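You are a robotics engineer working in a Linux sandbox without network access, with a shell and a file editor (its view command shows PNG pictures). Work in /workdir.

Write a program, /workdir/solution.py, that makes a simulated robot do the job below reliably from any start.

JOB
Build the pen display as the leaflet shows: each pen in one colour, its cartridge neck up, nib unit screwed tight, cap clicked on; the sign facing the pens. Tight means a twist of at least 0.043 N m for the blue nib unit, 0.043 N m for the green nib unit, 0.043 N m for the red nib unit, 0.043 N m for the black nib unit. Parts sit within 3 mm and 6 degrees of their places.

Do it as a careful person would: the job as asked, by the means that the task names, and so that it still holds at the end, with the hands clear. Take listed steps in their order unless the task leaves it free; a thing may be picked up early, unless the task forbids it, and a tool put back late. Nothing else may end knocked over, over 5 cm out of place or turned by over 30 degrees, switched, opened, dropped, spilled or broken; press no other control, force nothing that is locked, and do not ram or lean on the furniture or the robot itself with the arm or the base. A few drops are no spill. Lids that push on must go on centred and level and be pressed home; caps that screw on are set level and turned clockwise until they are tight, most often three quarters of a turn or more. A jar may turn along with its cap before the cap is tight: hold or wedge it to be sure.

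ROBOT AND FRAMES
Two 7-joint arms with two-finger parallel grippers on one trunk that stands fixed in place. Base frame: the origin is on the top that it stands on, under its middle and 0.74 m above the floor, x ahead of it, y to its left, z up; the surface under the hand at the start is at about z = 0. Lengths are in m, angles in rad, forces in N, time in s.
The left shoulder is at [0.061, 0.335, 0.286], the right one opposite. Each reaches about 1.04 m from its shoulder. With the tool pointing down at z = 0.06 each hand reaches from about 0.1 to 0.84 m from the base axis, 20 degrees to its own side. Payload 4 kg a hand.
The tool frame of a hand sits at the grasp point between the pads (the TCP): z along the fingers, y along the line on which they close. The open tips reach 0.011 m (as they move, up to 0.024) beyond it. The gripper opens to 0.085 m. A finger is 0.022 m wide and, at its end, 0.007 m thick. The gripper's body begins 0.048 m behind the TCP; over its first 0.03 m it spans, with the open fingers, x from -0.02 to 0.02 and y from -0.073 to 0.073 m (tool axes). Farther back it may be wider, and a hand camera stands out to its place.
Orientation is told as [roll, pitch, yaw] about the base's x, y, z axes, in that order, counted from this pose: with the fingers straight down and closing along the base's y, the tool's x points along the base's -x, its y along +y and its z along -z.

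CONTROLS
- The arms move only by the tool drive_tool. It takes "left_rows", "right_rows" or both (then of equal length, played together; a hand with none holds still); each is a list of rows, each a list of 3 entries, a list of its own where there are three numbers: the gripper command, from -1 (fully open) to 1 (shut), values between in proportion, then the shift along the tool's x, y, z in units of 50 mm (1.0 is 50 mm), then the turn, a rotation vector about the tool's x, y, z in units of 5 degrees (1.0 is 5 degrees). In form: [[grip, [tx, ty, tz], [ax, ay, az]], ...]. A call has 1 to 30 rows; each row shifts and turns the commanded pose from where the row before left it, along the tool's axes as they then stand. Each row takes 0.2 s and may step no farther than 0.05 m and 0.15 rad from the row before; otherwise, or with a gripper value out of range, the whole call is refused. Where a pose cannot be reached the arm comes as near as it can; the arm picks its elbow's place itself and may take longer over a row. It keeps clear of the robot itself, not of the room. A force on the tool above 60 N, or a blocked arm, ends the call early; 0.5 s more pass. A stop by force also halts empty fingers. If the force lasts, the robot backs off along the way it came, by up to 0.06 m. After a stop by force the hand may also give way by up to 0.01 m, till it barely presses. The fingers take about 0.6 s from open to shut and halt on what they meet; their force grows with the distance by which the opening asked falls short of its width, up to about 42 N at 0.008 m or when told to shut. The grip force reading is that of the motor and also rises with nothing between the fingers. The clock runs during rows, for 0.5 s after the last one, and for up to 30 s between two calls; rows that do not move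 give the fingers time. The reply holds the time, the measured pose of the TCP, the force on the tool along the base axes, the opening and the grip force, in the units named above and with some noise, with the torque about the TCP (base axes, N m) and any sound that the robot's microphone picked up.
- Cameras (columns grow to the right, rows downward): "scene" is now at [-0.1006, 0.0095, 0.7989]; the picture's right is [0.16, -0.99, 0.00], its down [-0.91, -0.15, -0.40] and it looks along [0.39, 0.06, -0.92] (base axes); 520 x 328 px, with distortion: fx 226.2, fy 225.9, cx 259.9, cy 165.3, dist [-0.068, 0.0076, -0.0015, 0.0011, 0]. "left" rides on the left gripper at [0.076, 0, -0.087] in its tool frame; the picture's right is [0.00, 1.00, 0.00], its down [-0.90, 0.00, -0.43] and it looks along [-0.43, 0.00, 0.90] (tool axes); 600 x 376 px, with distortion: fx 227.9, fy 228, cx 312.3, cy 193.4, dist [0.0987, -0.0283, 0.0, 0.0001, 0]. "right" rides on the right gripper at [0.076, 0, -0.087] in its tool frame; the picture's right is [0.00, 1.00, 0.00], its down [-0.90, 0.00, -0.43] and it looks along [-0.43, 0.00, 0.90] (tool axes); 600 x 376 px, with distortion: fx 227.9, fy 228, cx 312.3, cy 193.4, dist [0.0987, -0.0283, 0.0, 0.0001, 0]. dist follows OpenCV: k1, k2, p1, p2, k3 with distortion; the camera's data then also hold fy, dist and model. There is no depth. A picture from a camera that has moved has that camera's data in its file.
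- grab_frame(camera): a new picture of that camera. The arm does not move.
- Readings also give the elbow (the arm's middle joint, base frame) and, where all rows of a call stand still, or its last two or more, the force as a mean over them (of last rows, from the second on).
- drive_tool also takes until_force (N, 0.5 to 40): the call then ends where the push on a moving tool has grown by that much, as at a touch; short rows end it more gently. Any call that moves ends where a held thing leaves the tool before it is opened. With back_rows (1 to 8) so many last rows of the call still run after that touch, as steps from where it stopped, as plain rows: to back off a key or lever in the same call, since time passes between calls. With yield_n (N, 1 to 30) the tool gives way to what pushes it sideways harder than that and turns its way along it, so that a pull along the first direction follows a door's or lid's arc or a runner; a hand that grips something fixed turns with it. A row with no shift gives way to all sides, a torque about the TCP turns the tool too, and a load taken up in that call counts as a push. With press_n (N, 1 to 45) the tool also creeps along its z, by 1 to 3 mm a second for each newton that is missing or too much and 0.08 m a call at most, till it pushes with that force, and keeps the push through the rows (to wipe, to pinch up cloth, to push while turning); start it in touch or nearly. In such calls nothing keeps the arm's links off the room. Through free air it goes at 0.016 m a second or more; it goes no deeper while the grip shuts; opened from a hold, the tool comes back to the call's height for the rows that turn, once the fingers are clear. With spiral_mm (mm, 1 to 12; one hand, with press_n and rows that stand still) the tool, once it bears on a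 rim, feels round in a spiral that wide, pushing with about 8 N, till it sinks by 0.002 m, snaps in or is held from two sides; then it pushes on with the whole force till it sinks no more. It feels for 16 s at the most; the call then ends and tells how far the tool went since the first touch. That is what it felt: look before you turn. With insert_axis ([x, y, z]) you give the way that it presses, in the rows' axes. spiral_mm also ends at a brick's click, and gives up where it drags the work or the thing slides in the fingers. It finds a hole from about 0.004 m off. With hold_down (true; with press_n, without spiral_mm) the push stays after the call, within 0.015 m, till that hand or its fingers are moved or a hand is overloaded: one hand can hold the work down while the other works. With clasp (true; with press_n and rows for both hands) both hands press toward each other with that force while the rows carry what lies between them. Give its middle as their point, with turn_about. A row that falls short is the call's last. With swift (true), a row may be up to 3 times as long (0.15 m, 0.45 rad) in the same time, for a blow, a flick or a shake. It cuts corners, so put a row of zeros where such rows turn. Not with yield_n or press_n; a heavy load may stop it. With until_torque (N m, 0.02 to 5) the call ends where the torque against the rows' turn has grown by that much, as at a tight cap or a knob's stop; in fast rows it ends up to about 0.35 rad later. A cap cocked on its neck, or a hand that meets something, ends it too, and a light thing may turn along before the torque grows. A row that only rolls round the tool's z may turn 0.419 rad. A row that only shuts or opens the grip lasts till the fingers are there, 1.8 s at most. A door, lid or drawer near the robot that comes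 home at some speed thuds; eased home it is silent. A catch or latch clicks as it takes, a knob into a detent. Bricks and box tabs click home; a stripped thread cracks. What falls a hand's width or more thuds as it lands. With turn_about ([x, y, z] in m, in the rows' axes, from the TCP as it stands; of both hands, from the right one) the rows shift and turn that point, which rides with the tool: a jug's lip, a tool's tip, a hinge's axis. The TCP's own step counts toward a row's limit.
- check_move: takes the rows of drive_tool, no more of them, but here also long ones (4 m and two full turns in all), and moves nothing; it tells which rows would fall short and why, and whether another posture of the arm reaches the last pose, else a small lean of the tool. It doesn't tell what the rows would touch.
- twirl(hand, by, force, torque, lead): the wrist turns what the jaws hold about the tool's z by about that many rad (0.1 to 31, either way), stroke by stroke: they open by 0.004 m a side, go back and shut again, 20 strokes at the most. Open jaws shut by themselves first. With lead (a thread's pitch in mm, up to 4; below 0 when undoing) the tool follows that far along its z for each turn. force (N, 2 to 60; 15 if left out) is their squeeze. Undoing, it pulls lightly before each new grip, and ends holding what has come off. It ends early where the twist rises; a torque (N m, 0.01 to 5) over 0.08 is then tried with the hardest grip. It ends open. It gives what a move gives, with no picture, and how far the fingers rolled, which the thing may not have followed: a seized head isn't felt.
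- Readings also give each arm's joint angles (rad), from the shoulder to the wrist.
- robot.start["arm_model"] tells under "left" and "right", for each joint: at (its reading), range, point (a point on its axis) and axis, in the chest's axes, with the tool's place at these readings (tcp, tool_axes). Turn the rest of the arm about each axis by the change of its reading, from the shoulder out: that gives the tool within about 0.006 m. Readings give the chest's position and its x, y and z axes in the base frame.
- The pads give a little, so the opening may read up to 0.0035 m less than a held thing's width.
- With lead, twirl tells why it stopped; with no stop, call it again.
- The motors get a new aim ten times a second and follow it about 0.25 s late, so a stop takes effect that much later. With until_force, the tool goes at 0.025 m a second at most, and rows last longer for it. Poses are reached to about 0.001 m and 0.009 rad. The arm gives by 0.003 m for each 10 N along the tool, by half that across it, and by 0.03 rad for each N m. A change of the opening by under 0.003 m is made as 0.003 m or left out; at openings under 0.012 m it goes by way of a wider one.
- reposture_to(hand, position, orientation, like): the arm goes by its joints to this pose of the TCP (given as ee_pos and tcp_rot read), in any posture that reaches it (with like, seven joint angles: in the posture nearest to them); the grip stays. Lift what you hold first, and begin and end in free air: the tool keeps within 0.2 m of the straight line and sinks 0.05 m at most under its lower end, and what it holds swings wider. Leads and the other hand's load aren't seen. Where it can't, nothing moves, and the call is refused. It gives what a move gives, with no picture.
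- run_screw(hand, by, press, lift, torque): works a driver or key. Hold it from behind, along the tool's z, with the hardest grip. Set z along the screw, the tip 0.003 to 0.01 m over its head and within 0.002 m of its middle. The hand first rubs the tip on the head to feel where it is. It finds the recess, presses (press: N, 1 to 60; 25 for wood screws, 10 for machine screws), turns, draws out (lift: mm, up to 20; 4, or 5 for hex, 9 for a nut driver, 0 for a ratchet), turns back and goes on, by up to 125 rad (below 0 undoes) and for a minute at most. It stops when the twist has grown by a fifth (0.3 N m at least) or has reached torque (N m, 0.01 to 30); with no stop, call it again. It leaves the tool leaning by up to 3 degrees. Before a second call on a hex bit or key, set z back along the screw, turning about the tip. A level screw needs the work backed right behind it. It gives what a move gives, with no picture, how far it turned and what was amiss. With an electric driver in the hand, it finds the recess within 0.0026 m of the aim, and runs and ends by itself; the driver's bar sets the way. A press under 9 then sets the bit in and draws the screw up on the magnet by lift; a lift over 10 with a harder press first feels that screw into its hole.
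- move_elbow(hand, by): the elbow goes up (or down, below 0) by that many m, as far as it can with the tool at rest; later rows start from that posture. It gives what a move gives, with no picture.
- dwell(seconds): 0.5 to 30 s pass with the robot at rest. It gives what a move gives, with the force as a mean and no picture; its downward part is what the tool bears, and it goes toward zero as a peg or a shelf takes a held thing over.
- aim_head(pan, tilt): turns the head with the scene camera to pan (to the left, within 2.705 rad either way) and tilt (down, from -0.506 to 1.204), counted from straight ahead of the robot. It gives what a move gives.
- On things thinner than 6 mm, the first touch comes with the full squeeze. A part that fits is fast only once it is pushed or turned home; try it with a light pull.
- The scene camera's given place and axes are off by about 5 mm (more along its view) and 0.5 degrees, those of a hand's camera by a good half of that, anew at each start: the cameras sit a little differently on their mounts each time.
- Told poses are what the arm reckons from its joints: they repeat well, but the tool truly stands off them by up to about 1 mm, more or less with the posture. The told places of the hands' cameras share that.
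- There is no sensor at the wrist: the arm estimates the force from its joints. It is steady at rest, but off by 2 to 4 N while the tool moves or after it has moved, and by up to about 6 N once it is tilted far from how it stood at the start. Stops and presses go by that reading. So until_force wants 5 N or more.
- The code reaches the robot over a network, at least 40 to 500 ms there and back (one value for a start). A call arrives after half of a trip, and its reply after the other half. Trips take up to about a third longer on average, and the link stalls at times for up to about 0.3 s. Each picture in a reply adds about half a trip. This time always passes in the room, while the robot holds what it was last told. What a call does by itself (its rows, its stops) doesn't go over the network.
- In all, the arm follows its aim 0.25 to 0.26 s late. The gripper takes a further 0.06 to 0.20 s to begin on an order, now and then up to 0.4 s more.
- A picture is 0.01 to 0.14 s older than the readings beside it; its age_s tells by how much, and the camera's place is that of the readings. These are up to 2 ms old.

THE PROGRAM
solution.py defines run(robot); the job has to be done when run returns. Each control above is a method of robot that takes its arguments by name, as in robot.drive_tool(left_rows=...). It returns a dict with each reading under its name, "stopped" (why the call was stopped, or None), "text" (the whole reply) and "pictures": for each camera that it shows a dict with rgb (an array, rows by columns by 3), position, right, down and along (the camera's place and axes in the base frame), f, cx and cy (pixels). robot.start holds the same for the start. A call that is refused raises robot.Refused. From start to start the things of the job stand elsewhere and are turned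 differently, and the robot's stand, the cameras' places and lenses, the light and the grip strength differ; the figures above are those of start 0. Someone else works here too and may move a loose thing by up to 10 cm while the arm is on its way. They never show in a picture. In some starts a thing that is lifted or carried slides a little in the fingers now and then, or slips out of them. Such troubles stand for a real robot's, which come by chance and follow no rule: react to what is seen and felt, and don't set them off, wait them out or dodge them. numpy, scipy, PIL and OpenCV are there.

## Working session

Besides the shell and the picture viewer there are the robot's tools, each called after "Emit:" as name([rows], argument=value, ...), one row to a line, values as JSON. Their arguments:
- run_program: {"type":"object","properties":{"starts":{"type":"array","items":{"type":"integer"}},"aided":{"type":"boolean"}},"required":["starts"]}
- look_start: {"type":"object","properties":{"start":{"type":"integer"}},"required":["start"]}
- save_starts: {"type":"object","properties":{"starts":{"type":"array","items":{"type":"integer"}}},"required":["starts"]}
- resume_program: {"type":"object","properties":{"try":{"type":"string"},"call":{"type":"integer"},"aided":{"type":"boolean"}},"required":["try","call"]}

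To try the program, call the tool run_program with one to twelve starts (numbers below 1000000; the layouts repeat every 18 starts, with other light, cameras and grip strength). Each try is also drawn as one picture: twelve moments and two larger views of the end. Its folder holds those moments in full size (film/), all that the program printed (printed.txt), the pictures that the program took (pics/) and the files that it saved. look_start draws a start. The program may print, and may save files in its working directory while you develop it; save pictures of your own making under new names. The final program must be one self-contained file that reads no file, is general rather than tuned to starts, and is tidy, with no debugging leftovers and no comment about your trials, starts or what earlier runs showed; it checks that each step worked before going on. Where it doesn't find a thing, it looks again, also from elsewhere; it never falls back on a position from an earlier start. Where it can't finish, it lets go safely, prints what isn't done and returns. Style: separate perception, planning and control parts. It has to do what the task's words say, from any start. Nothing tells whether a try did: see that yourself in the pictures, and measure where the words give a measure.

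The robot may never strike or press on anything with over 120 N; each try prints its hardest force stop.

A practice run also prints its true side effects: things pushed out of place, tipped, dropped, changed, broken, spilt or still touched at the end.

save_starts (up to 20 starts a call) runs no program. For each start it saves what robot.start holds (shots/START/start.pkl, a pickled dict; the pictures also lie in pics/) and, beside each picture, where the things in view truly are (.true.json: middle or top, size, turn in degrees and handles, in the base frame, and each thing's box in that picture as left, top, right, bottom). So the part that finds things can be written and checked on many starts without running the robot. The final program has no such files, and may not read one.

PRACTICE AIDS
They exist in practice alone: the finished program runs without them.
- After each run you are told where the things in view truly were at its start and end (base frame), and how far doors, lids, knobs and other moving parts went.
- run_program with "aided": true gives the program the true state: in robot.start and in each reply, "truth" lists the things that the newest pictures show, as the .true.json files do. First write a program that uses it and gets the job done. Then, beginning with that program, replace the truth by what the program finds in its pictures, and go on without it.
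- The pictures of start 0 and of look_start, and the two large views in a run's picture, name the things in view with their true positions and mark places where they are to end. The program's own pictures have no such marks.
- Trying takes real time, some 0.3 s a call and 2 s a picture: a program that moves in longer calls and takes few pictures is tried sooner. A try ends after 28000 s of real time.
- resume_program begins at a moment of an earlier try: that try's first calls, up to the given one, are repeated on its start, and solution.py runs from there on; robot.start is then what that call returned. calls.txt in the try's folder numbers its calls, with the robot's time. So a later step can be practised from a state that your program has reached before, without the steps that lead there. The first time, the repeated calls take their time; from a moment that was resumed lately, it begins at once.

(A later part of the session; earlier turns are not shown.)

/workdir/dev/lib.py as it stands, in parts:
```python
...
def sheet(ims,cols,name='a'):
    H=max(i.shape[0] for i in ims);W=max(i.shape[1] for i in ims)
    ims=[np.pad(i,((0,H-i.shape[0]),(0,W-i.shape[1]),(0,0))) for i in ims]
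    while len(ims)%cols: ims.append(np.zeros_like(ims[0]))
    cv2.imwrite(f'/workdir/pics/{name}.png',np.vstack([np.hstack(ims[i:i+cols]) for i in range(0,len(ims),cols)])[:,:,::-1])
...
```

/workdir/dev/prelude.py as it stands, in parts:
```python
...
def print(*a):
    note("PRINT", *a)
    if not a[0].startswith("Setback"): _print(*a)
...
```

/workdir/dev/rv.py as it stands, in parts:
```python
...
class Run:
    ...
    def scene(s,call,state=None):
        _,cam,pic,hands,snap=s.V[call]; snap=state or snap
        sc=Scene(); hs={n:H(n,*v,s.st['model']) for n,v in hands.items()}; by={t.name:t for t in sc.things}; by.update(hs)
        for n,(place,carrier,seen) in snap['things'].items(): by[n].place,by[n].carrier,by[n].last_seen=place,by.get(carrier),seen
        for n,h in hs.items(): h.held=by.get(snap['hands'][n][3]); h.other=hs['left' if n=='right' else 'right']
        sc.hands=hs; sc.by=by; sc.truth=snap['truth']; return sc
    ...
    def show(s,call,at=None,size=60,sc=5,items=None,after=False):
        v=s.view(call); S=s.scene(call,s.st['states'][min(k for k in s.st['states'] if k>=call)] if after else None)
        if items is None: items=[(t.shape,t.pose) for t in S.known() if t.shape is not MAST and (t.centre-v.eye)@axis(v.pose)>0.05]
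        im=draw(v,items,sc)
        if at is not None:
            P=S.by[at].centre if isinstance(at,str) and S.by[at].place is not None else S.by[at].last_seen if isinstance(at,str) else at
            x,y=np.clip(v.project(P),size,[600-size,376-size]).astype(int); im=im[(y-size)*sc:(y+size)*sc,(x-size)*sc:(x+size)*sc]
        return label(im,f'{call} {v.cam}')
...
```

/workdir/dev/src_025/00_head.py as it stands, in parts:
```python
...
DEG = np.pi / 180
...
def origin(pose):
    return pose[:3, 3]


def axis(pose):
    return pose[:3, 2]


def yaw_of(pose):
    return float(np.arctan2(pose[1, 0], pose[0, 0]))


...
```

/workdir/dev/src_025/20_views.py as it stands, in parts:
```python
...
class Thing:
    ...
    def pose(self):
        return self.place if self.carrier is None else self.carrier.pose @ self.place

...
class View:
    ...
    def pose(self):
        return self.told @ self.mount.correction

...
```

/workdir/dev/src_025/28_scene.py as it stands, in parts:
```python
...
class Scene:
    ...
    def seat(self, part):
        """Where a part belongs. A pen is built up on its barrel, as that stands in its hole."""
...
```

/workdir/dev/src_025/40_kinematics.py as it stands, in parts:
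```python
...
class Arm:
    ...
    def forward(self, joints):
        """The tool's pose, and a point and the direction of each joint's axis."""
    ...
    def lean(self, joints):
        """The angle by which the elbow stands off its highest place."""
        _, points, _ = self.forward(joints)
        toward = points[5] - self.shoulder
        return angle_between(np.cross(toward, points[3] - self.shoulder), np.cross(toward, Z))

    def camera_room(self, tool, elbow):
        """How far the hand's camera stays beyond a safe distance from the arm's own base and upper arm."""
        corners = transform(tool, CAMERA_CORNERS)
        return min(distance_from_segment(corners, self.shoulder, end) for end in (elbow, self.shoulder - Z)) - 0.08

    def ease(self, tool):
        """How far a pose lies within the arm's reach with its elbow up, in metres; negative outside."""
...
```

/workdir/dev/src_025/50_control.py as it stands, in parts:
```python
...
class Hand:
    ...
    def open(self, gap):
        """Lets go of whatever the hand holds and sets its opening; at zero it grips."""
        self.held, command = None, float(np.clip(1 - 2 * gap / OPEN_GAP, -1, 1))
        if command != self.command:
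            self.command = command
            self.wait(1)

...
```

```bash
cd /workdir; cat dev/src/50_control.py; cat dev/src/42_routes.py
```

```text
# ======================================================================================================
# Control
# ======================================================================================================

TOOL_DOWN = np.diag([-1.0, 1, -1])
EMPTY_GAP = 1.2 * MM
ELBOW_UP = [0, 0.3, 0, 1.7, 0, 1.1, 0]


class Setback(Exception):
    """A step didn't work out. What is known is up to date, and the work can be taken up again from there."""


class Refusal(Setback):
    """The robot refused a call, and nothing has moved."""


class Hand:
    """One arm with its gripper and camera: its readings and its elementary moves."""

    def __init__(self, robot, readings, name):
        self.robot, self.readings, self.name = robot, readings, name
        self.side = 1 if name == 'left' else -1
        self.arm = Arm(readings['arm_model'][name], np.array(readings['chest position']))
        self.home = pose_along([0.33, self.side * 0.3, 0.36], -Z, X)
        self.parking = pose_along([0.27, self.side * 0.56, 0.36], -Z, heading(self.side * 30 * DEG))
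        self.mount, self.command, self.held, self.other, self.heard = Mount(), -1.0, None, None, ''

    @property
    def pose(self):
        pose = shift(self.readings[self.name + '_ee_pos'])
        pose[:3, :3] = Rotation.from_euler('xyz', self.readings[self.name + '_tcp_rot']).as_matrix() @ TOOL_DOWN
        return pose

    @property
    def joints(self):
        return np.array(self.readings[self.name + '_joint angles'])

    @property
    def gap(self):
        return float(np.clip(self.readings[self.name + '_finger_gap'], 0, OPEN_GAP))

    def call(self, control, **arguments):
        """Calls the robot, and notices if a part has left either hand meanwhile."""
        try:
            reply = getattr(self.robot, control)(**arguments)
        except self.robot.Refused as refused:
            raise Refusal(f'the robot refused a call ({refused})') from refused
        self.readings.update(reply)
        self.heard += str(reply.get('heard', ''))
        note_reply(self, control, reply)  # DEV
        for hand in (self, self.other):
            if (part := hand.held) and hand.gap < EMPTY_GAP:
                part.lose()
                hand.open(12 * MM)
                raise Setback(f'the {part.name} slipped out of the fingers')
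        return reply

    def drive(self, rows, **options):
        return self.call('drive_tool', **{self.name + '_rows': rows}, **options)

    def rows(self, poses):
        """The rows that lead from each of the poses to the next."""
        steps = [inverse(a) @ b for a, b in zip(poses, poses[1:])]
        return [[self.command, (origin(step) / 0.05).tolist(), (rotation_of(step) / (5 * DEG)).tolist()]
                for step in steps]

    def can_follow(self, poses):
        """Asks the robot whether the arm would reach all of these poses in turn."""
        poses = [self.pose] + poses[::-int(np.ceil(len(poses) / 30))][::-1]
        try:
            text = self.robot.check_move(**{self.name + '_rows': self.rows(poses)})['text']
        except self.robot.Refused:
            return False
        if 'fall short' in text: note('  ! check', text[:170])  # DEV
        return 'fall short' not in text

    def move(self, poses, **options):
        """Drives through the poses; gives the reason if the move was stopped on the way."""
        rows = self.rows([self.pose] + poses)
        for first in range(0, len(rows), 30):
            if stopped := self.drive(rows[first:first + 30], **options)['stopped']:
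                return stopped
        return None

    def line(self, goal, step=0.03, **options):
        return self.move(interpolate(self.pose, goal, step), **options)

    def off(self, goal):
        """How far the tool stands off a pose, a degree counting as a millimetre."""
        return max(distance(self.pose, goal), np.linalg.norm(rotation_of(inverse(goal) @ self.pose)) / DEG * MM)

    def above(self, pose):
        return origin(self.pose)[2] - origin(pose)[2]

    def settle(self, goal, way=-Z):
        """Comes up to a pose nearby in ever shorter moves the same way, which keeps the joints' friction the same."""
        start = self.pose
        for back, within in ((22 * MM, 6 * MM), (11 * MM, 6 * MM), (4 * MM, 6 * MM), (0, 3 * MM)):
            stop = shift(-way * back) @ goal
            if self.line(stop, 0.02, **({'until_force': 15} if back < 10 * MM else {})):
                self.line(shift(-way * 40 * MM) @ self.pose)
                raise Setback(f'the {self.name} hand met something')
            note('   settle', (origin(self.pose) - origin(goal) + way * back) / MM, rotation_of(self.pose @ inverse(goal)) / DEG)  # DEV
            if self.off(stop) > within:
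                self.move(interpolate(self.pose, shift(-way * (22 * MM - back)) @ self.pose))
                self.line(start)
                raise Setback(f'the {self.name} hand fell short')

    def feel(self, goal, force=6):
        """Goes slowly toward a pose; True if it touched something on the way."""
        return bool(self.line(goal, 2.5 * MM, until_force=force))

    def rise(self, height):
        self.line(shift(Z * height) @ self.pose, 0.02)

    def withdraw(self, length=STAND_OFF):
        """Draws the hand straight back along its fingers."""
        self.line(self.pose @ shift(-Z * length), 0.02)

    def wait(self, rows, **options):
        return self.drive([[self.command, [0, 0, 0], [0, 0, 0]]] * rows, **options)

    def open(self, gap):
        """Lets go of whatever the hand holds and sets its opening; at zero it grips."""
        self.held, command = None, float(np.clip(1 - 2 * gap / OPEN_GAP, -1, 1))
        if command != self.command:
            self.command = command
            self.wait(1)

    def view(self):
        """A picture of the hand's camera, taken once the arm is at rest."""
        self.call('dwell', seconds=0.5)
        picture = self.robot.grab_frame(camera=self.name)['pictures'][self.name]
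        return View(picture, self.mount, [(hand.pose, hand.gap) for hand in (self, self.other)])

    def travel(self, goal, things, then=()):
        """Goes to a pose on a way that is free of the things; False if there is none."""
        route = plan_route(self, goal, list(then), things)
        if route is None:
            return False
        if self.move(route) or self.off(goal) > 10 * MM:
            self.go_home()
            raise Setback(f'the {self.name} arm did not get where it was sent')
        if self.arm.lean(self.joints) > 0.5:
            self.call('move_elbow', hand=self.name, by=0.3)
        return True

    def reposture(self, pose):
        """Brings the arm by its joints to a pose in free air, in its usual posture; False if that is refused."""
        orientation = Rotation.from_matrix(pose[:3, :3] @ TOOL_DOWN).as_euler('xyz')
        try:
            self.call('reposture_to', hand=self.name, position=origin(pose).tolist(),
                      orientation=orientation.tolist(), like=ELBOW_UP)
        except Refusal:
            return False
        return True

    def go_home(self):
        """Brings the arm back to its usual place and posture, high over the table."""
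        self.rise(max(0.3 - origin(self.pose)[2], 0.02))
        if not self.reposture(self.home):
            self.line(pose_along(origin(self.home), -Z, self.pose[:3, 0] + 0.1 * X))


MARGIN = 12 * MM
TRAVEL_FLOOR = 80 * MM


@functools.cache
def tool_points(gap_mm, fine):
    """Points all over the gripper and the wrist, in the tool's frame; if fine, they lie densely on the fingers."""
    fingers = gripper(gap_mm).hull(3 * MM) if fine else np.zeros((0, 3))
    return np.vstack([fingers[fingers[:, 2] > -10 * MM], gripper(gap_mm).hull(14 * MM), WRIST.hull(25 * MM)])


def swept(poses, points):
    return np.vstack([transform(pose, points) for pose in poses])


def clearances(points, things, reach):
    """The distance of each point from the nearest thing, but no more than the reach."""
    low, high, room = points.min(0), points.max(0), np.full(len(points), reach)
    for thing in things:
        centre = thing.centre
        if np.linalg.norm(centre - np.clip(centre, low, high)) < thing.shape.radius + reach:
            local = transform(inverse(thing.pose), points)
            near = np.all((local > thing.shape.low - reach) & (local < thing.shape.high + reach), axis=1)
            room[near] = np.minimum(room[near], thing.shape.clearance(local[near]))
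    return room


def clearance(points, things, reach):
    return clearances(points, things, reach).min()


def arm_things(hand):
    """A hand's gripper and arm as obstacles."""
    shoulder, elbow, wrist = hand.arm.forward(hand.joints)[1][[1, 3, 5]]
    return [Thing('gripper', gripper(round(hand.gap / MM)), hand.pose), Thing('wrist', WRIST, hand.pose),
            *(Thing('limb', LIMB, pose_along(a, b - a, X + Y))
              for a, b in ((shoulder, shoulder - Z), (shoulder, elbow), (elbow, wrist)))]


def ways(start, goal, home):
    """Paths between two poses, the shortest first: straight, over the top, or by the arm's home, each way round."""
    paths = []
    for winding in (0, 1, -1):
        paths.append(interpolate(start, goal, winding=winding))
        for height in (0.15, 0.2, 0.26, 0.33):
            top, over = (shift(Z * max(0, height - origin(pose)[2])) @ pose for pose in (start, goal))
            if distance(start, top) + distance(goal, over) > 0.015:
                paths.append(joined(start, top) + interpolate(top, over, winding=winding) + joined(over, goal))
        for there in (0, 1, -1):
            paths.append(joined(start, top) + interpolate(top, home, winding=there)
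                         + interpolate(home, over, winding=winding) + joined(over, goal))
    return sorted(paths, key=len)


def joined(start, goal):
    """The poses from one pose to another; none if they are at the same place."""
    return interpolate(start, goal, 0.04) if distance(start, goal) > 1 * MM else []


def arm_is_clear(arm, postures, things):
    """Whether the forearm keeps off the things, and the camera off its own arm, in all these postures.

    The robot itself keeps its elbows off the mast.
    """
    reached = [arm.forward(joints)[:2] for joints in postures[::-2]]
    forearm = np.vstack([np.linspace(points[3], points[5], 6) for _, points in reached])
    return (clearance(forearm, [thing for thing in things if thing.shape is not MAST], 0.07) == 0.07
            and min(arm.camera_room(tool, points[3]) for tool, points in reached) > -10 * MM)


def plan_route(hand, goal, then, things):
    """The poses of a free way to a goal from which the arm can go on through some more poses; None without one."""
    start, things = hand.pose, things + arm_things(hand.other)
    body = tool_points(round(hand.gap / MM), False)
    if hand.held:
        body = np.vstack([body, transform(hand.held.place, hand.held.shape.hull(14 * MM))])
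    if clearance(transform(goal, body), things, MARGIN) < MARGIN:
        return None
    onward = [pose for a, b in zip([goal, *then], then) for pose in interpolate(a, b)]
    best, least = None, np.inf
    for path in ways(start, goal, hand.home):
        if len(path) > least:
            break
        dense = [pose for a, b in zip([start] + path, path) for pose in interpolate(a, b, 0.024, 0.1)]
        rising = [np.abs(pose - start)[:2].max() < 1e-6 and pose[2, 3] > start[2, 3] for pose in dense]
        dense = dense[rising.index(False) if False in rising else -1:]
        midway = [pose for pose in dense if min(np.hypot(*(pose - end)[:2, 3]) for end in (start, goal)) > 0.04]
        if midway and swept(midway, body)[:, 2].min() < TRAVEL_FLOOR:
            continue
        postures = hand.arm.follow(hand.joints, path + onward)
        if postures is None or clearance(swept(dense, body), things, MARGIN) < MARGIN * 0.8:
            continue
        strain = np.abs(postures[len(path) - 1][[0, 2, 4]]).max()
        cost = len(path) + 20 * max(hand.arm.lean(postures[-1]) - 0.3, 0) + 25 * max(strain - 1.3, 0)
        if cost < least and arm_is_clear(hand.arm, postures, things) and hand.can_follow(path + onward):
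            best, least = path, cost
    return best


def awkwardness(hand, tool):
    """A rough cost of going to a pose; infinite where the arm can't take it with its elbow up."""
    outward = origin(tool) - hand.arm.hand * axis(tool) - hand.arm.shoulder
    roll = angle_between(outward * [1, 1, 0], tool[:3, 0] * [1, 1, 0])
    if hand.arm.ease(tool) < 0 or roll > 165 * DEG:
        return np.inf
    return (0.4 * np.linalg.norm(rotation_of(inverse(hand.pose) @ tool)) + 1.5 * max(roll - 120 * DEG, 0)
            + 20 * max(0.04 - hand.arm.ease(tool), 0))


def outlooks(hand, target, things, height, seen_from=()):
    """Poses from which a hand's camera sees a place from above, from another side than before; the best first."""
    options = []
    for side, lean, more in itertools.product(np.arange(0, 360, 30) * DEG, (0.07, 0.02, 0.14), (0, 0.05, 0.1)):
        eye = target + lean * heading(side) + (height + more) * Z
        tool = looking(eye, target, heading(side))
        hidden = any(thing.hides(eye, target[None] + 0.01 * Z, 0)[0] for thing in things
                     if thing.clearance(target[None])[0] > 5 * MM)
        alike = max((0.1 - np.linalg.norm((eye - other)[:2]) for other in seen_from), default=0)
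        cost = awkwardness(hand, tool) + 20 * more + max(10 * (0.07 - lean), 30 * (lean - 0.07))
        options.append((cost + 3 * hidden + 50 * max(alike, 0), tool))
    return [tool for cost, tool in sorted(options, key=lambda option: option[0]) if cost < np.inf]
```

```bash
cd /workdir; sed -n 1,6p runs/025_start109/calls.txt | cut -c1-200; awk '$1+0>=1444 && $1+0<=1480' runs/025_start109/calls.txt | cut -c1-230; grep -n "def seatings" -A42 dev/src/44_grasps.py; grep -n "def can_seat" -A14 dev/src/44_grasps.py;  grep -n "def free_places" -A30 dev/src/44_grasps.py
```

```text
1 1.2 s drive_tool
2 2.0 s drive_tool
3 2.2 s check_move
4 8.3 s drive_tool
5 8.5 s check_move
6 8.7 s check_move
1444 2406.2 s grab_frame
1445 2406.4 s check_move
1446 2409.4 s drive_tool
1447 2409.7 s check_move
1448 2416.6 s drive_tool
1449 2417.8 s move_elbow
1450 2418.9 s dwell
1451 2419.0 s grab_frame
1452 2420.3 s drive_tool
1453 2421.1 s drive_tool
1454 2422.0 s drive_tool
1455 2422.8 s drive_tool
1456 2423.6 s drive_tool
1457 2425.8 s drive_tool
1458 2427.4 s reposture_to
1459 2429.2 s drive_tool
1460 2431.2 s drive_tool
1461 2438.7 s reposture_to
1462 2438.8 s check_move
1463 2440.7 s drive_tool
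1464 2441.6 s reposture_to
1465 2441.8 s check_move
1466 2445.4 s drive_tool
1467 2445.5 s check_move
1468 2449.5 s drive_tool
1469 2450.6 s dwell
1470 2450.7 s grab_frame
1471 2451.0 s check_move
1472 2454.2 s drive_tool
1473 2454.5 s check_move
1474 2454.7 s check_move
1475 2460.1 s drive_tool
1476 2462.1 s drive_tool
1477 2464.6 s drive_tool
1478 2465.6 s drive_tool
1479 2467.0 s drive_tool
1480 2467.3 s check_move
401:def seatings(hands, kind, seat, place, opening, things):
402-    """The hands, and the turns about its axis, with which a part at a place in the fingers can be brought to a seat."""
403-    options = []
404-    for hand, yaw in itertools.product(hands, seat_yaws(kind)):
405-        tool = seat @ turn(Z * yaw) @ inverse(place)
406-        room = clearance(transform(tool, tool_points(round(opening / MM), True)), things, 20 * MM)
407-        cost = max(awkwardness(hand, shift(Z * rise) @ tool) for rise in (0, 0.08)) + (20 - room / MM) / 8
408-        if room > 2 * MM and cost < np.inf:
409-            options.append((cost + 5 * distance(hand.pose, tool), hand, yaw))
410-    return [option[1:] for option in sorted(options, key=lambda option: option[0])]
411-
412-
413-def free_places(hand, things):
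414-    """Poses of the tool that bring its part to rest on a clear bit of the table, the nearest first."""
415-    part = hand.held
416-    along = Z if upright_in_hand(part.place) else X
417-    level = pose_along(np.zeros(3), along, Y) @ inverse(pose_along(origin(part.place), axis(part.place), Y))
418-    level = level if level[2, 2] < 0 else turn(X * np.pi) @ level
419-    hull = transform(level @ part.place, part.shape.hull(4 * MM))
420-    level = shift(-np.r_[hull.mean(0)[:2], hull[:, 2].min()]) @ level
421-    spots = np.mgrid[0.16:0.45:0.02, -0.5:0.51:0.02, :1].reshape(3, -1).T
422-    room = clearances(spots + 5 * MM * Z, things, 0.075)
423-    ease = np.array([hand.arm.ease(pose_along(spot, -Z, X)) for spot in spots])
424-    costs = np.linalg.norm(spots - origin(hand.pose), axis=1) + 20 * (0.075 - room) + 10 * np.maximum(0.04 - ease, 0)
425-    tools = [shift(spot) @ turn(Z * yaw) @ level for spot in spots[np.argsort(costs)[:24:3]] for yaw in yaws_of(BARREL)]
426-    body = np.vstack([tool_points(round(hand.gap / MM) + 12, False), transform(part.place, part.shape.hull(4 * MM))])
427-    return [tool for tool in tools
428-            if awkwardness(hand, tool) < 2 and clearance(transform(tool, body), things, 0.01) > 0.005]
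183:def can_seat(hand, kind, seat, place):
184-    """Whether a hand can bring a part at a place in its fingers to a seat."""
185-    return any(awkwardness(hand, seat @ turn(Z * yaw) @ inverse(place)) < np.inf for yaw in seat_yaws(kind))
186-
187-
188-def plan_grasps(hands, part, seat, things, tried=()):
189-    """The best few ways to pick a part up on its way to a seat, the best first."""
190-    kind, found = part.kind, []
191-    near = [thing for thing in things if np.linalg.norm(thing.centre - part.centre) < thing.shape.radius + 0.3]
192-    takers = [hand.other for hand in hands if can_seat(hand.other, kind, seat, inverse(top_grip(kind)[0]))]
193-    for least, cost, grip, tool in rough_grasps(kind, part.pose, near):
194-        if least > bar(found):
195-            break
196-        able = [hand for hand in hands if least + effort(hand, tool) < bar(found)]
197-        if not able or (room := room_for(tool, grip, near)) < 0:
413:def free_places(hand, things):
414-    """Poses of the tool that bring its part to rest on a clear bit of the table, the nearest first."""
415-    part = hand.held
416-    along = Z if upright_in_hand(part.place) else X
417-    level = pose_along(np.zeros(3), along, Y) @ inverse(pose_along(origin(part.place), axis(part.place), Y))
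418-    level = level if level[2, 2] < 0 else turn(X * np.pi) @ level
419-    hull = transform(level @ part.place, part.shape.hull(4 * MM))
420-    level = shift(-np.r_[hull.mean(0)[:2], hull[:, 2].min()]) @ level
421-    spots = np.mgrid[0.16:0.45:0.02, -0.5:0.51:0.02, :1].reshape(3, -1).T
422-    room = clearances(spots + 5 * MM * Z, things, 0.075)
423-    ease = np.array([hand.arm.ease(pose_along(spot, -Z, X)) for spot in spots])
424-    costs = np.linalg.norm(spots - origin(hand.pose), axis=1) + 20 * (0.075 - room) + 10 * np.maximum(0.04 - ease, 0)
425-    tools = [shift(spot) @ turn(Z * yaw) @ level for spot in spots[np.argsort(costs)[:24:3]] for yaw in yaws_of(BARREL)]
426-    body = np.vstack([tool_points(round(hand.gap / MM) + 12, False), transform(part.place, part.shape.hull(4 * MM))])
427-    return [tool for tool in tools
428-            if awkwardness(hand, tool) < 2 and clearance(transform(tool, body), things, 0.01) > 0.005]
```

```bash
cd /workdir; cat dev/src/40_kinematics.py; cat dev/prelude.py
```

```text
# ======================================================================================================
# Planning
# ======================================================================================================

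class Arm:
    """The kinematics of one arm."""

    def __init__(self, model, chest):
        self.rest = np.array(model['at'])
        self.low, self.high = np.array(model['range']).T
        self.points = np.array(model['point']) + chest
        self.axes = unit(model['axis'])
        self.skews = np.array([skew(direction) for direction in self.axes])
        tool_x, _, tool_z = model['tool_axes']
        self.tool = pose_along(np.array(model['tcp']) + chest, tool_z, tool_x)
        self.shoulder = self.points[1]
        self.upper, self.fore = np.linalg.norm(self.points[[3, 5]] - self.points[[1, 3]], axis=1)
        self.hand = np.linalg.norm(origin(self.tool) - self.points[5])
        self.nearest = np.sqrt(self.upper ** 2 + self.fore ** 2 + 2 * self.upper * self.fore * np.cos(self.high[3]))

    def forward(self, joints):
        """The tool's pose, and a point and the direction of each joint's axis."""
        angles = (joints - self.rest)[:, None, None]
        turns = np.eye(3) + np.sin(angles) * self.skews + (1 - np.cos(angles)) * self.skews @ self.skews
        steps = np.tile(np.eye(4), (7, 1, 1))
        steps[:, :3, :3] = turns
        steps[:, :3, 3] = self.points - np.einsum('nij,nj->ni', turns, self.points)
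        frames = np.array(list(itertools.accumulate(steps, np.matmul)))
        points = np.einsum('nij,nj->ni', frames[:, :3, :3], self.points) + frames[:, :3, 3]
        return frames[-1] @ self.tool, points, np.einsum('nij,nj->ni', frames[:, :3, :3], self.axes)

    def track(self, joints, goal):
        """The joints after a small move to the goal, made with the least joint motion; None if it falls short."""
        free = np.ones(7)
        for _ in range(8):
            tool, points, axes = self.forward(joints)
            error = np.r_[origin(goal) - origin(tool), np.cross(tool[:3, :3].T, goal[:3, :3].T).sum(0) / 2]
            if np.abs(error).max() < 0.5 * MM:
                return joints
            jacobian = np.vstack([np.cross(axes, origin(tool) - points).T, axes.T]) * free
            wanted = joints + jacobian.T @ np.linalg.solve(jacobian @ jacobian.T + 1e-6 * np.eye(6), error)
            joints = np.clip(wanted, self.low + 0.02, self.high - 0.02)
            free = free * (joints == wanted)
        return None

    def follow(self, joints, poses):
        """The joints at each pose of a path; None if the arm can't follow it."""
        postures = []
        for pose in poses:
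            ahead = self.track(joints, pose)
            if ahead is None or np.abs(ahead - joints).max() > 0.6:
                return None
            postures.append(joints := ahead)
        return postures

    def highest_elbow(self, wrist):
        reach = np.linalg.norm(wrist - self.shoulder)
        toward = (wrist - self.shoulder) / reach
        along = np.clip((self.upper ** 2 - self.fore ** 2 + reach ** 2) / (2 * reach), -self.upper, self.upper)
        return self.shoulder + along * toward + np.sqrt(self.upper ** 2 - along ** 2) * unit(Z - toward[2] * toward)

    def lean(self, joints):
        """The angle by which the elbow stands off its highest place."""
        _, points, _ = self.forward(joints)
        toward = points[5] - self.shoulder
        return angle_between(np.cross(toward, points[3] - self.shoulder), np.cross(toward, Z))

    def camera_room(self, tool, elbow):
        """How far the hand's camera stays beyond a safe distance from the arm's own base and upper arm."""
        corners = transform(tool, CAMERA_CORNERS)
        return min(distance_from_segment(corners, self.shoulder, end) for end in (elbow, self.shoulder - Z)) - 0.08

    def ease(self, tool):
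        """How far a pose lies within the arm's reach with its elbow up, in metres; negative outside."""
        wrist = origin(tool) - self.hand * axis(tool)
        reach, elbow = np.linalg.norm(wrist - self.shoulder), self.highest_elbow(wrist)
        over_base = min(np.hypot(*(wrist - self.shoulder * [1, side, 1])[:2]) for side in (1, -1))
        bend_left = self.high[5] - 0.12 - angle_between(wrist - elbow, axis(tool))
        return min(reach - self.nearest - 0.015, self.upper + self.fore - 0.015 - reach, over_base - 0.14,
                   0.2 * bend_left, self.camera_room(tool, elbow))


def interpolate(start, goal, step=0.045, turn_step=0.14, winding=0):
    """Poses along a straight line; the tool's z swings the short way, and a winding adds a full roll about it."""
    tilt = swing(axis(start), axis(goal))
    roll = yaw_of(inverse(turn(tilt) @ start) @ goal) + 2 * np.pi * winding
    count = int(np.ceil(max(1, distance(start, goal) / step, np.hypot(np.linalg.norm(tilt), roll) / turn_step)))
    poses = []
    for share in np.arange(1, count + 1) / count:
        pose = turn(tilt * share) @ start @ turn(Z * roll * share)
        pose[:3, 3] = origin(start) + share * (origin(goal) - origin(start))
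        poses.append(pose)
    return poses


def looking(eye, target, top):
    """The tool's pose that aims its camera from the eye at the target, the picture's top toward a direction."""
    along = np.asarray(target, float) - eye
    return pose_along(eye, along, np.cross(along, top)) @ inverse(CAMERA_IN_TOOL)

# ---------------------------------------------------------------- development hooks
import pickle, time, os, traceback
np.set_printoptions(suppress=True, precision=2, linewidth=200)
cv2.setNumThreads(1)
LOG = open('log.txt', 'w'); DEVS = dict(calls=0, t=0.0, truth={}, views=[], states={}, job=None, t0=time.time())
KN = {BARREL: 'pen barrel', CARTRIDGE: 'ink cartridge', NIB: 'nib unit', CAP: 'pen cap', BOTTLE: 'ink bottle'}
def note(*a):
    LOG.write(f"{DEVS['calls']:4d} {DEVS['t']:6.1f} " + ' '.join(f'{x:.2f}' if isinstance(x, (float, np.floating)) else str(x) for x in a) + '\n'); LOG.flush()
_print = print
def print(*a):
    note("PRINT", *a)
    if not a[0].startswith("Setback"): _print(*a)
def tname(p): return 'pen sign' if p.kind is SIGN else p.colour + ' ' + KN[p.kind]
def part_error(part, pose):
    t = DEVS['truth'].get(tname(part)); c = transform(pose, part.shape.centre)
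    return f'at {c * 1000} tilt {angle_between(axis(pose), Z) / DEG:.0f}' + (f" err {(c - t['centre']) * 1000} tt {t['tilt']}" if t else '')
def place_change(a, b):
    return f'd{(origin(b) - origin(a)) / MM} r{rotation_of(b @ inverse(a)) / DEG}'
def note_reply(hand, control, reply):
    extra = [l for l in reply['text'].split('\n') if 'heard' in l or 'out of reach' in l]
    st = reply['stopped']
    if extra or control in ('reposture_to', 'move_elbow') or (st and 'as much as was asked' not in st and 'twist' not in st):
        note('  !', hand.name, control, (st or '')[:160], [e[-110:] for e in extra], *([hand.joints, hand.other.joints] if 'reach' in str(extra) and control == 'drive_tool' else []))
def snapshot(job):
    sc = job.scene
    return dict(things={t.name: (t.place, getattr(t.carrier, 'name', None), t.last_seen) for t in sc.things},
                hands={h.name: (h.mount.correction, h.mount.calibrated, h.command, h.held and h.held.name) for h in job.worker.hands},
                stage={p.name: v for p, v in job.stage.items()}, tried={p.name: list(v) for p, v in job.worker.tried.items()}, clicked=[p.name for p in job.worker.clicked], delivered=[p.name for p in sc.delivered], home=job.worker.board_home, truth=dict(DEVS['truth']))
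def restore(job, st):
    by = {t.name: t for t in job.scene.things}; by.update({h.name: h for h in job.worker.hands})
    for n, (place, carrier, seen) in st['things'].items():
        by[n].place, by[n].carrier, by[n].last_seen = place, by.get(carrier), seen
    for n, (c, cal, cmd, held) in st['hands'].items():
        h = by[n]; h.mount.correction, h.mount.calibrated, h.command, h.held = c, cal, cmd, by.get(held)
    job.stage.update({by[n]: v for n, v in (st.get('stage') or {**dict.fromkeys(st['fastened'], FASTENED), **dict.fromkeys(st['done'], DONE)}).items()}); job.worker.tried.update({by[n]: v for n, v in st.get('tried', {}).items()}); DEVS['truth'].update(st['truth'])
    job.worker.unseen = []; job.worker.board_home = st.get('home', job.scene.board.pose)
    job.worker.clicked = {by[n] for n in st.get('clicked', ())}; job.scene.delivered = {by[n] for n in st.get('delivered', ())}
def dump():
    pickle.dump({k: DEVS[k] for k in ('views', 'states', 'model')}, open('state.pkl', 'wb'))
def checkpoint(job):
    DEVS['states'][DEVS['calls']] = snapshot(job); dump()
    if STOP and STOP(job): raise SystemExit
def resumed(job):
    DEVS['job'] = job
    if RESUME:
        restore(job, pickle.load(open(RESUME[0], 'rb'))['states'][RESUME[1]]); DEVS['calls'] = RESUME[1]
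    return bool(RESUME)
class watched:
    def __init__(self, robot):
        self.robot, self.start, self.Refused = robot, dict(robot.start), robot.Refused
        if RESUME:
            m = pickle.load(open(RESUME[0], 'rb'))['model']
            for k in m: self.start.setdefault(k, m[k])
        DEVS['model'] = {k: v for k, v in self.start.items() if k not in ('pictures', 'truth')}
    def __getattr__(self, name):
        def call(**k):
            r = getattr(self.robot, name)(**k); DEVS['calls'] += 1; DEVS['t'] = r.get('time_s', DEVS['t'])
            for t in r.get('truth', ()): DEVS['truth'][t['name']] = t
            if name == 'grab_frame':
                job = DEVS['job']; pic = {a: b for a, b in r['pictures'][k['camera']].items() if a != 'rgb'}
                DEVS['views'].append((DEVS['calls'], k['camera'], pic, {h.name: (h.pose, h.gap, h.joints) for h in job.worker.hands}, snapshot(job)))
            return r
        return call
_run = run
def run(robot):
    try: _run(robot)
    except SystemExit: pass
    except Exception: note(traceback.format_exc()); raise
    finally: dump(); note('real', time.time() - DEVS['t0'], 'cpu', time.process_time())
```

```bash
cd /workdir; export OMP_NUM_THREADS=1 OPENBLAS_NUM_THREADS=1; cat > dev/t.py <<'E'
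exec(open('/workdir/dev/rv.py').read().split("if __name__")[0])
r=Run('025_start109')
print([k for k in sorted(r.V) if 1420<k<1520])
for c in (1444,1451,1470):
    S=r.scene(c); h=S.hands['left']; print(c,h.joints, origin(h.pose), 'x',h.pose[:3,0],'z',axis(h.pose),'ease',h.arm.ease(h.pose),'lean',h.arm.lean(h.joints), 'camroom', h.arm.camera_room(h.pose,h.arm.forward(h.joints)[1][3]))
print(h.arm.low,h.arm.high)
print(origin(S.stand.pose), yaw_of(S.stand.pose)/DEG, origin(S.seat(S.by['teal sign'])))
sheet([r.show(c,sc=1) for c in (1429,1444,1451,1470)],2)
E
python dev/t.py; ls runs/025_start109/film
```

```text
[1424, 1429, 1444, 1451, 1470, 1487, 1491, 1496, 1500, 1505, 1510, 1515, 1519]
1444 [ 1.48 -0.11  1.27  2.11 -0.78  1.05  0.2 ] [0.33 0.08 0.33] x [ 1.   -0.01 -0.  ] z [-0.01 -0.7  -0.71] ease 0.12880128231459492 lean 0.12758001987056822 camroom 0.24897486923665535
1451 [-1.   -0.59 -1.21  2.4  -0.64  1.07 -3.03] [0.19 0.18 0.17] x [-1.   -0.08  0.  ] z [ 0.  0. -1.] ease 0.022733350542787675 lean 0.8366576928588435 camroom 0.028392234969304986
1470 [ 0.01  0.   -0.12  2.08 -0.88  1.14  0.3 ] [0.33 0.08 0.34] x [ 1. -0. -0.] z [-0.   -0.71 -0.71] ease 0.12908357854042646 lean 0.007608078837309589 camroom 0.2484212749282511
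[-3.05 -2.2  -3.05  0.03 -3.05 -2.04 -3.05] [3.05 2.2  3.05 2.53 3.05 2.04 3.05]
[0.2  0.12 0.  ] 4.698767515789981 [0.2  0.16 0.01]
00_0s.png
01_81s.png
02_139s.png
03_320s.png
04_613s.png
05_991s.png
06_1336s.png
07_1834s.png
08_2507s.png
09_3253s.png
10_3608s.png
11_4061s.png
```

View /workdir/pics/a.png

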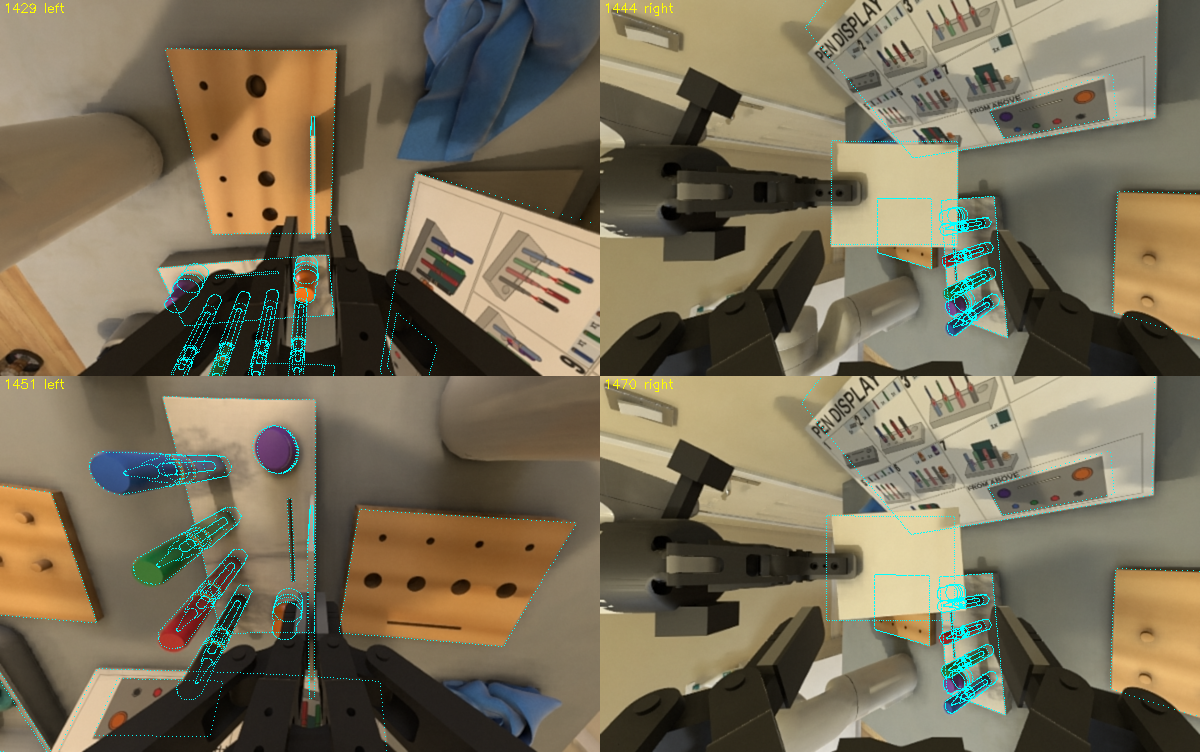

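```bash
cd /workdir; sed -n 1,240p dev/src/44_grasps.py
```

```text
STAND_OFF = 75 * MM                     # from how far a hand comes straight up to a part
STATION = np.array([0.33, 0, 0.26])     # where the hands meet, to look at a part or to pass it on
AMPLE = 4 * MM                          # room beside the fingers beyond which more is no better
BOARD_LEEWAY = 38 * MM                  # how far from its first place the peg board may be left
PEG_GAP = 26 * MM


@dataclass(frozen=True, eq=False)
class Grip:
    """A way to hold a part: the tool's pose in the part's frame, and a cost for how far it is from the best way."""
    cost: float
    tool: np.ndarray
    width: float
    opening: float

    def tips(self):
        """Points around the ends of the open fingers, in the part's frame."""
        return transform(self.tool, [(x, side * (self.opening / 2 + y), fingertip(self.opening))
                                     for x in np.linspace(-11, 11, 5) * MM for y in (0, 7.5 * MM) for side in (-1, 1)])


@dataclass
class Approach:
    """A pose of a hand at a part, to which it comes along its fingers from a pose that stands off."""
    cost: float
    hand: object
    tool: np.ndarray
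    stand_off: np.ndarray


@dataclass
class Grasp(Approach):
    """A grip applied to a part where it is, with the room that the fingers have there."""
    grip: Grip
    room: float


@dataclass
class Drag(Approach):
    """A stroke of the shut fingertips that moves a lying part, by rolling or by pushing it."""
    stroke: np.ndarray
    move: np.ndarray
    rolling: bool


def top_grip(kind, extra=0.0, yaw=0.0, pitch=0.0):
    """The tool's pose over a part's upper end, the fingers closing along a direction, and the width that they meet."""
    height = kind.top_grip + extra
    width = kind.width(height, kind.length)
    tips = pose_along(Z * height, -Z, heading(yaw + np.pi / 2)) @ turn(Y * pitch)
    return tips @ shift(-Z * fingertip(width)), width


def yaws_of(kind):
    """The turns about its axis at which a part presents itself alike to the fingers."""
    return np.linspace(0, 2 * np.pi, kind.flats or 12, endpoint=False)


def upright_in_hand(place):
    """Whether a part at a place in the fingers points its lower end away from the hand."""
    return axis(place)[2] < -np.cos(42 * DEG) and abs(axis(place)[1]) < 0.25


def takeover(kind, place, gap):
    """The other hand's pose, in the holding tool's frame, for taking a part by its upper end; None without room."""
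    holder = [Thing('gripper', gripper(round(gap / MM)), np.eye(4)), Thing('wrist', WRIST, np.eye(4))]
    for extra in np.array([0, 2, 4, 6]) * MM:
        tool, width = top_grip(kind, extra, np.pi / 2)
        tool = pose_along(origin(place), axis(place), Y) @ tool
        poses = [tool @ shift(-Z * back) for back in (0, 0.02)]
        points = np.vstack([swept(poses, tool_points(round(width / MM) + more, True)) for more in (0, 14)])
        if clearance(points, holder, 2.5 * MM) > 2.4 * MM:
            return tool
    return None


@functools.cache
def top_grips(kind):
    """The ways to take a part by its upper end. Leaning ones serve where an upright hand can't reach."""
    return [Grip(extra / 4 + abs(pitch) / 12 + (spare < 12), *top_grip(kind, extra * MM, yaw, pitch * DEG),
                 kind.width(kind.top_grip, kind.length) + spare * MM)
            for extra, yaw, pitch, spare in itertools.product((0, 4), yaws_of(kind), range(-36, 37, 12), (14, 8))]


@functools.cache
def side_grips(kind):
    """The ways to pinch a part from the side, its frame's x pointing down. The best leave its upper end free."""
    grips, best = [], min(kind.top_grip - 14 * MM, kind.length / 2)
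    heights = best + np.array([0, -3, -6, -10, -16, 3, 8, 14, 20, 27]) * MM
    for height, pitch, depth, flip in itertools.product(heights, (0, 15, -15, 30, -30), (6, 3.5, 1.5), (1, -1)):
        width = kind.width(height - 11 * MM, height + 11 * MM)
        if not -3 * MM < height < kind.length - 3 * MM or (depth == 1.5) != (width < 8 * MM) or width < 6 * MM:
            continue
        tool = (pose_along(Z * height, X, flip * Z) @ turn(Y * pitch * DEG)
                @ shift(Z * (depth * MM - fingertip(width))))
        blocking = takeover(kind, inverse(shift(Z * 2 * MM) @ tool), width) is None
        cost = abs(height - best) / (10 * MM) + abs(pitch) / 20 + (depth == 3.5) + 6 * blocking
        for roll, spare, aside in itertools.product((0, 15, -15, 30, -30), (16, 11, 7), (0, 2.5, -2.5)):
            if spare > 7 or not aside:
                grips.append(Grip(cost + abs(roll) / 15 + (16 - spare) / 6 + abs(aside) / 3,
                                  turn(Z * roll * DEG) @ tool @ shift(Y * aside * MM), width, width + spare * MM))
    return grips


def crowding(room):
    """The cost of leaving the fingers little room."""
    return 0.5 * ((AMPLE - room) / MM) ** 2


def rough_grasps(kind, pose, things, most=np.inf):
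    """Grips on a part, judged by the room at the fingertips alone: least cost, own cost, grip and tool pose."""
    frames = [(pose, top_grips(kind))]
    if axis(pose)[2] < 0.8 and kind is not SIGN:
        frames.append((pose_along(origin(pose), axis(pose), -Z), side_grips(kind)))
    options = []
    for frame, grips in frames:
        grips = [grip for grip in grips if grip.cost < most]
        tools, tips = frame @ [grip.tool for grip in grips], transform(frame, [grip.tips for grip in grips])
        rooms = clearances(tips.reshape(-1, 3), things, AMPLE).reshape(len(grips), -1).min(1)
        rooms = np.minimum(rooms, tips[..., 2].min(1) + 1.5 * MM)
        tilts = np.arccos(np.clip(-tools[:, 2, 2], -1, 1)) / DEG
        costs = [grip.cost for grip in grips] + np.maximum(tilts - 15, 0) / 15
        options += [(costs[i] + crowding(rooms[i]), costs[i], grips[i], tools[i])
                    for i in np.flatnonzero((rooms > 0) & (tilts < 50))]
    return sorted(options, key=lambda option: option[0])


def room_for(tool, grip, things):
    """How far the fingers stay from other things as they come in and close."""
    wide, shut = (tool_points(round(gap / MM), True) for gap in (grip.opening, grip.width))
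    room = AMPLE
    for points, back in ((wide, 0), (shut, 0), (wide, 0.012), (wide, 0.03), (wide, 0.05)):
        points = transform(tool @ shift(-Z * back), points)
        room = clearance(points, things, min(room, points[:, 2].min() + 1.5 * MM))
        if room < 0:
            break
    return room


def column(hand):
    """The base and the upper arm of a parked hand, as an obstacle."""
    return Thing('column', COLUMN, shift(hand.arm.shoulder * [1, 1, 0]))


def stand_off(hand, tool, gap, things):
    """The nearest pose behind a tool's pose that is free enough to travel to; None if there is none."""
    body = tool_points(round(gap / MM), False)
    if clearance(transform(tool, body), [column(hand.other)], MARGIN) < MARGIN:
        return None
    for back in STAND_OFF + np.arange(4) * 25 * MM:
        pose = tool @ shift(-Z * back)
        room = clearance(transform(pose, body), things + [column(hand.other)], MARGIN)
        if room < 2 * MM or hand.arm.ease(pose) < 0:
            break
        if room == MARGIN:
            return pose
    return None


def effort(hand, tool):
    """The cost of working at a pose with a hand, which should keep to its own side and off the other arm's base."""
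    apart = np.linalg.norm((origin(tool) - hand.other.arm.shoulder)[:2])
    return awkwardness(hand, tool) + 20 * max(-hand.side * origin(tool)[1], 0) + 100 * max(0.16 - apart, 0)


def repeats(tool, tried):
    """How often a pose much like this one has been tried."""
    return sum(np.abs(tool - other)[:3, :3].max() < 0.2 and distance(tool, other) < 8 * MM for other in tried)


def bar(found):
    """The cost that an approach has to beat to be among the best few."""
    return found[5].cost if len(found) > 5 else np.inf


def seat_yaws(kind):
    return [0.0] if kind is SIGN else yaws_of(kind)


def can_seat(hand, kind, seat, place):
    """Whether a hand can bring a part at a place in its fingers to a seat."""
    return any(awkwardness(hand, seat @ turn(Z * yaw) @ inverse(place)) < np.inf for yaw in seat_yaws(kind))


def plan_grasps(hands, part, seat, things, tried=()):
    """The best few ways to pick a part up on its way to a seat, the best first."""
    kind, found = part.kind, []
    near = [thing for thing in things if np.linalg.norm(thing.centre - part.centre) < thing.shape.radius + 0.3]
    takers = [hand.other for hand in hands if can_seat(hand.other, kind, seat, inverse(top_grip(kind)[0]))]
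    for least, cost, grip, tool in rough_grasps(kind, part.pose, near):
        if least > bar(found):
            break
        able = [hand for hand in hands if least + effort(hand, tool) < bar(found)]
        if not able or (room := room_for(tool, grip, near)) < 0:
            continue
        for hand in able:
            if (outer := stand_off(hand, tool, grip.opening, near + [part])) is not None:
                place = inverse(grip.tool)
                direct = can_seat(hand, kind, seat, place) if upright_in_hand(place) else hand.other in takers
                total = cost + crowding(room) + effort(hand, tool) + 3 * repeats(tool, tried) + 8 * (not direct)
                found.append(Grasp(total, hand, tool, outer, grip, room))
        found.sort(key=lambda grasp: grasp.cost)
    return found[:12]


def gripped(place, kind, gap, sense=1):
    """A part's place once the fingers have closed and turned its flats to them.

    A barrel that keeps the fingers wider than its flats do sits turned between them, in one sense or the other.
    """
    place = pose_along(origin(place) * [1, 0, 1], axis(place) * [1, 0, 1], Y if place[1, 0] > 0 else -Y)
    twist = np.interp(gap / MM, [17.4, 18.2, 19, 19.3], [0, 9, 16, 30]) * DEG if kind is BARREL else 0
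    return place @ turn(Z * sense * twist)


def drag_moves(hands, part, things):
    """Level shifts along or across a lying part that lead, by one or two, to where it is easier to grasp."""
    def slides(start, line, lengths):
        for way in (line, -line):
            for length in range(4, lengths[-1] + 1, 4):
                if clearance(body + start + length * MM * way, things, AMPLE) < leeway:
                    break
                if length in lengths:
                    yield length * MM * way

    def cost_after(*moves):
        least = np.inf
        for cost, _, _, tool in rough_grasps(part.kind, shift(sum(moves)) @ part.pose, things, 2.5)[:12]:
            if cost + 1 < least:
                least = min(least, cost + min(effort(hand, tool) for hand in hands))
        return least + sum(2 + np.linalg.norm(move) / (30 * MM) for move in moves)

    body = transform(part.pose, part.shape.hull(4 * MM))
    body = body[body[:, 2] > body[:, 2].min() + 5 * MM]
    leeway, options = min(clearance(body, things, AMPLE), 0) - 0.7 * MM, []
    yaw = np.arctan2(axis(part.pose)[1], axis(part.pose)[0])
    lengths = ((12, 20, 32, 48, 68, 96), (8, 12, 16, 24, 36, 52))
```

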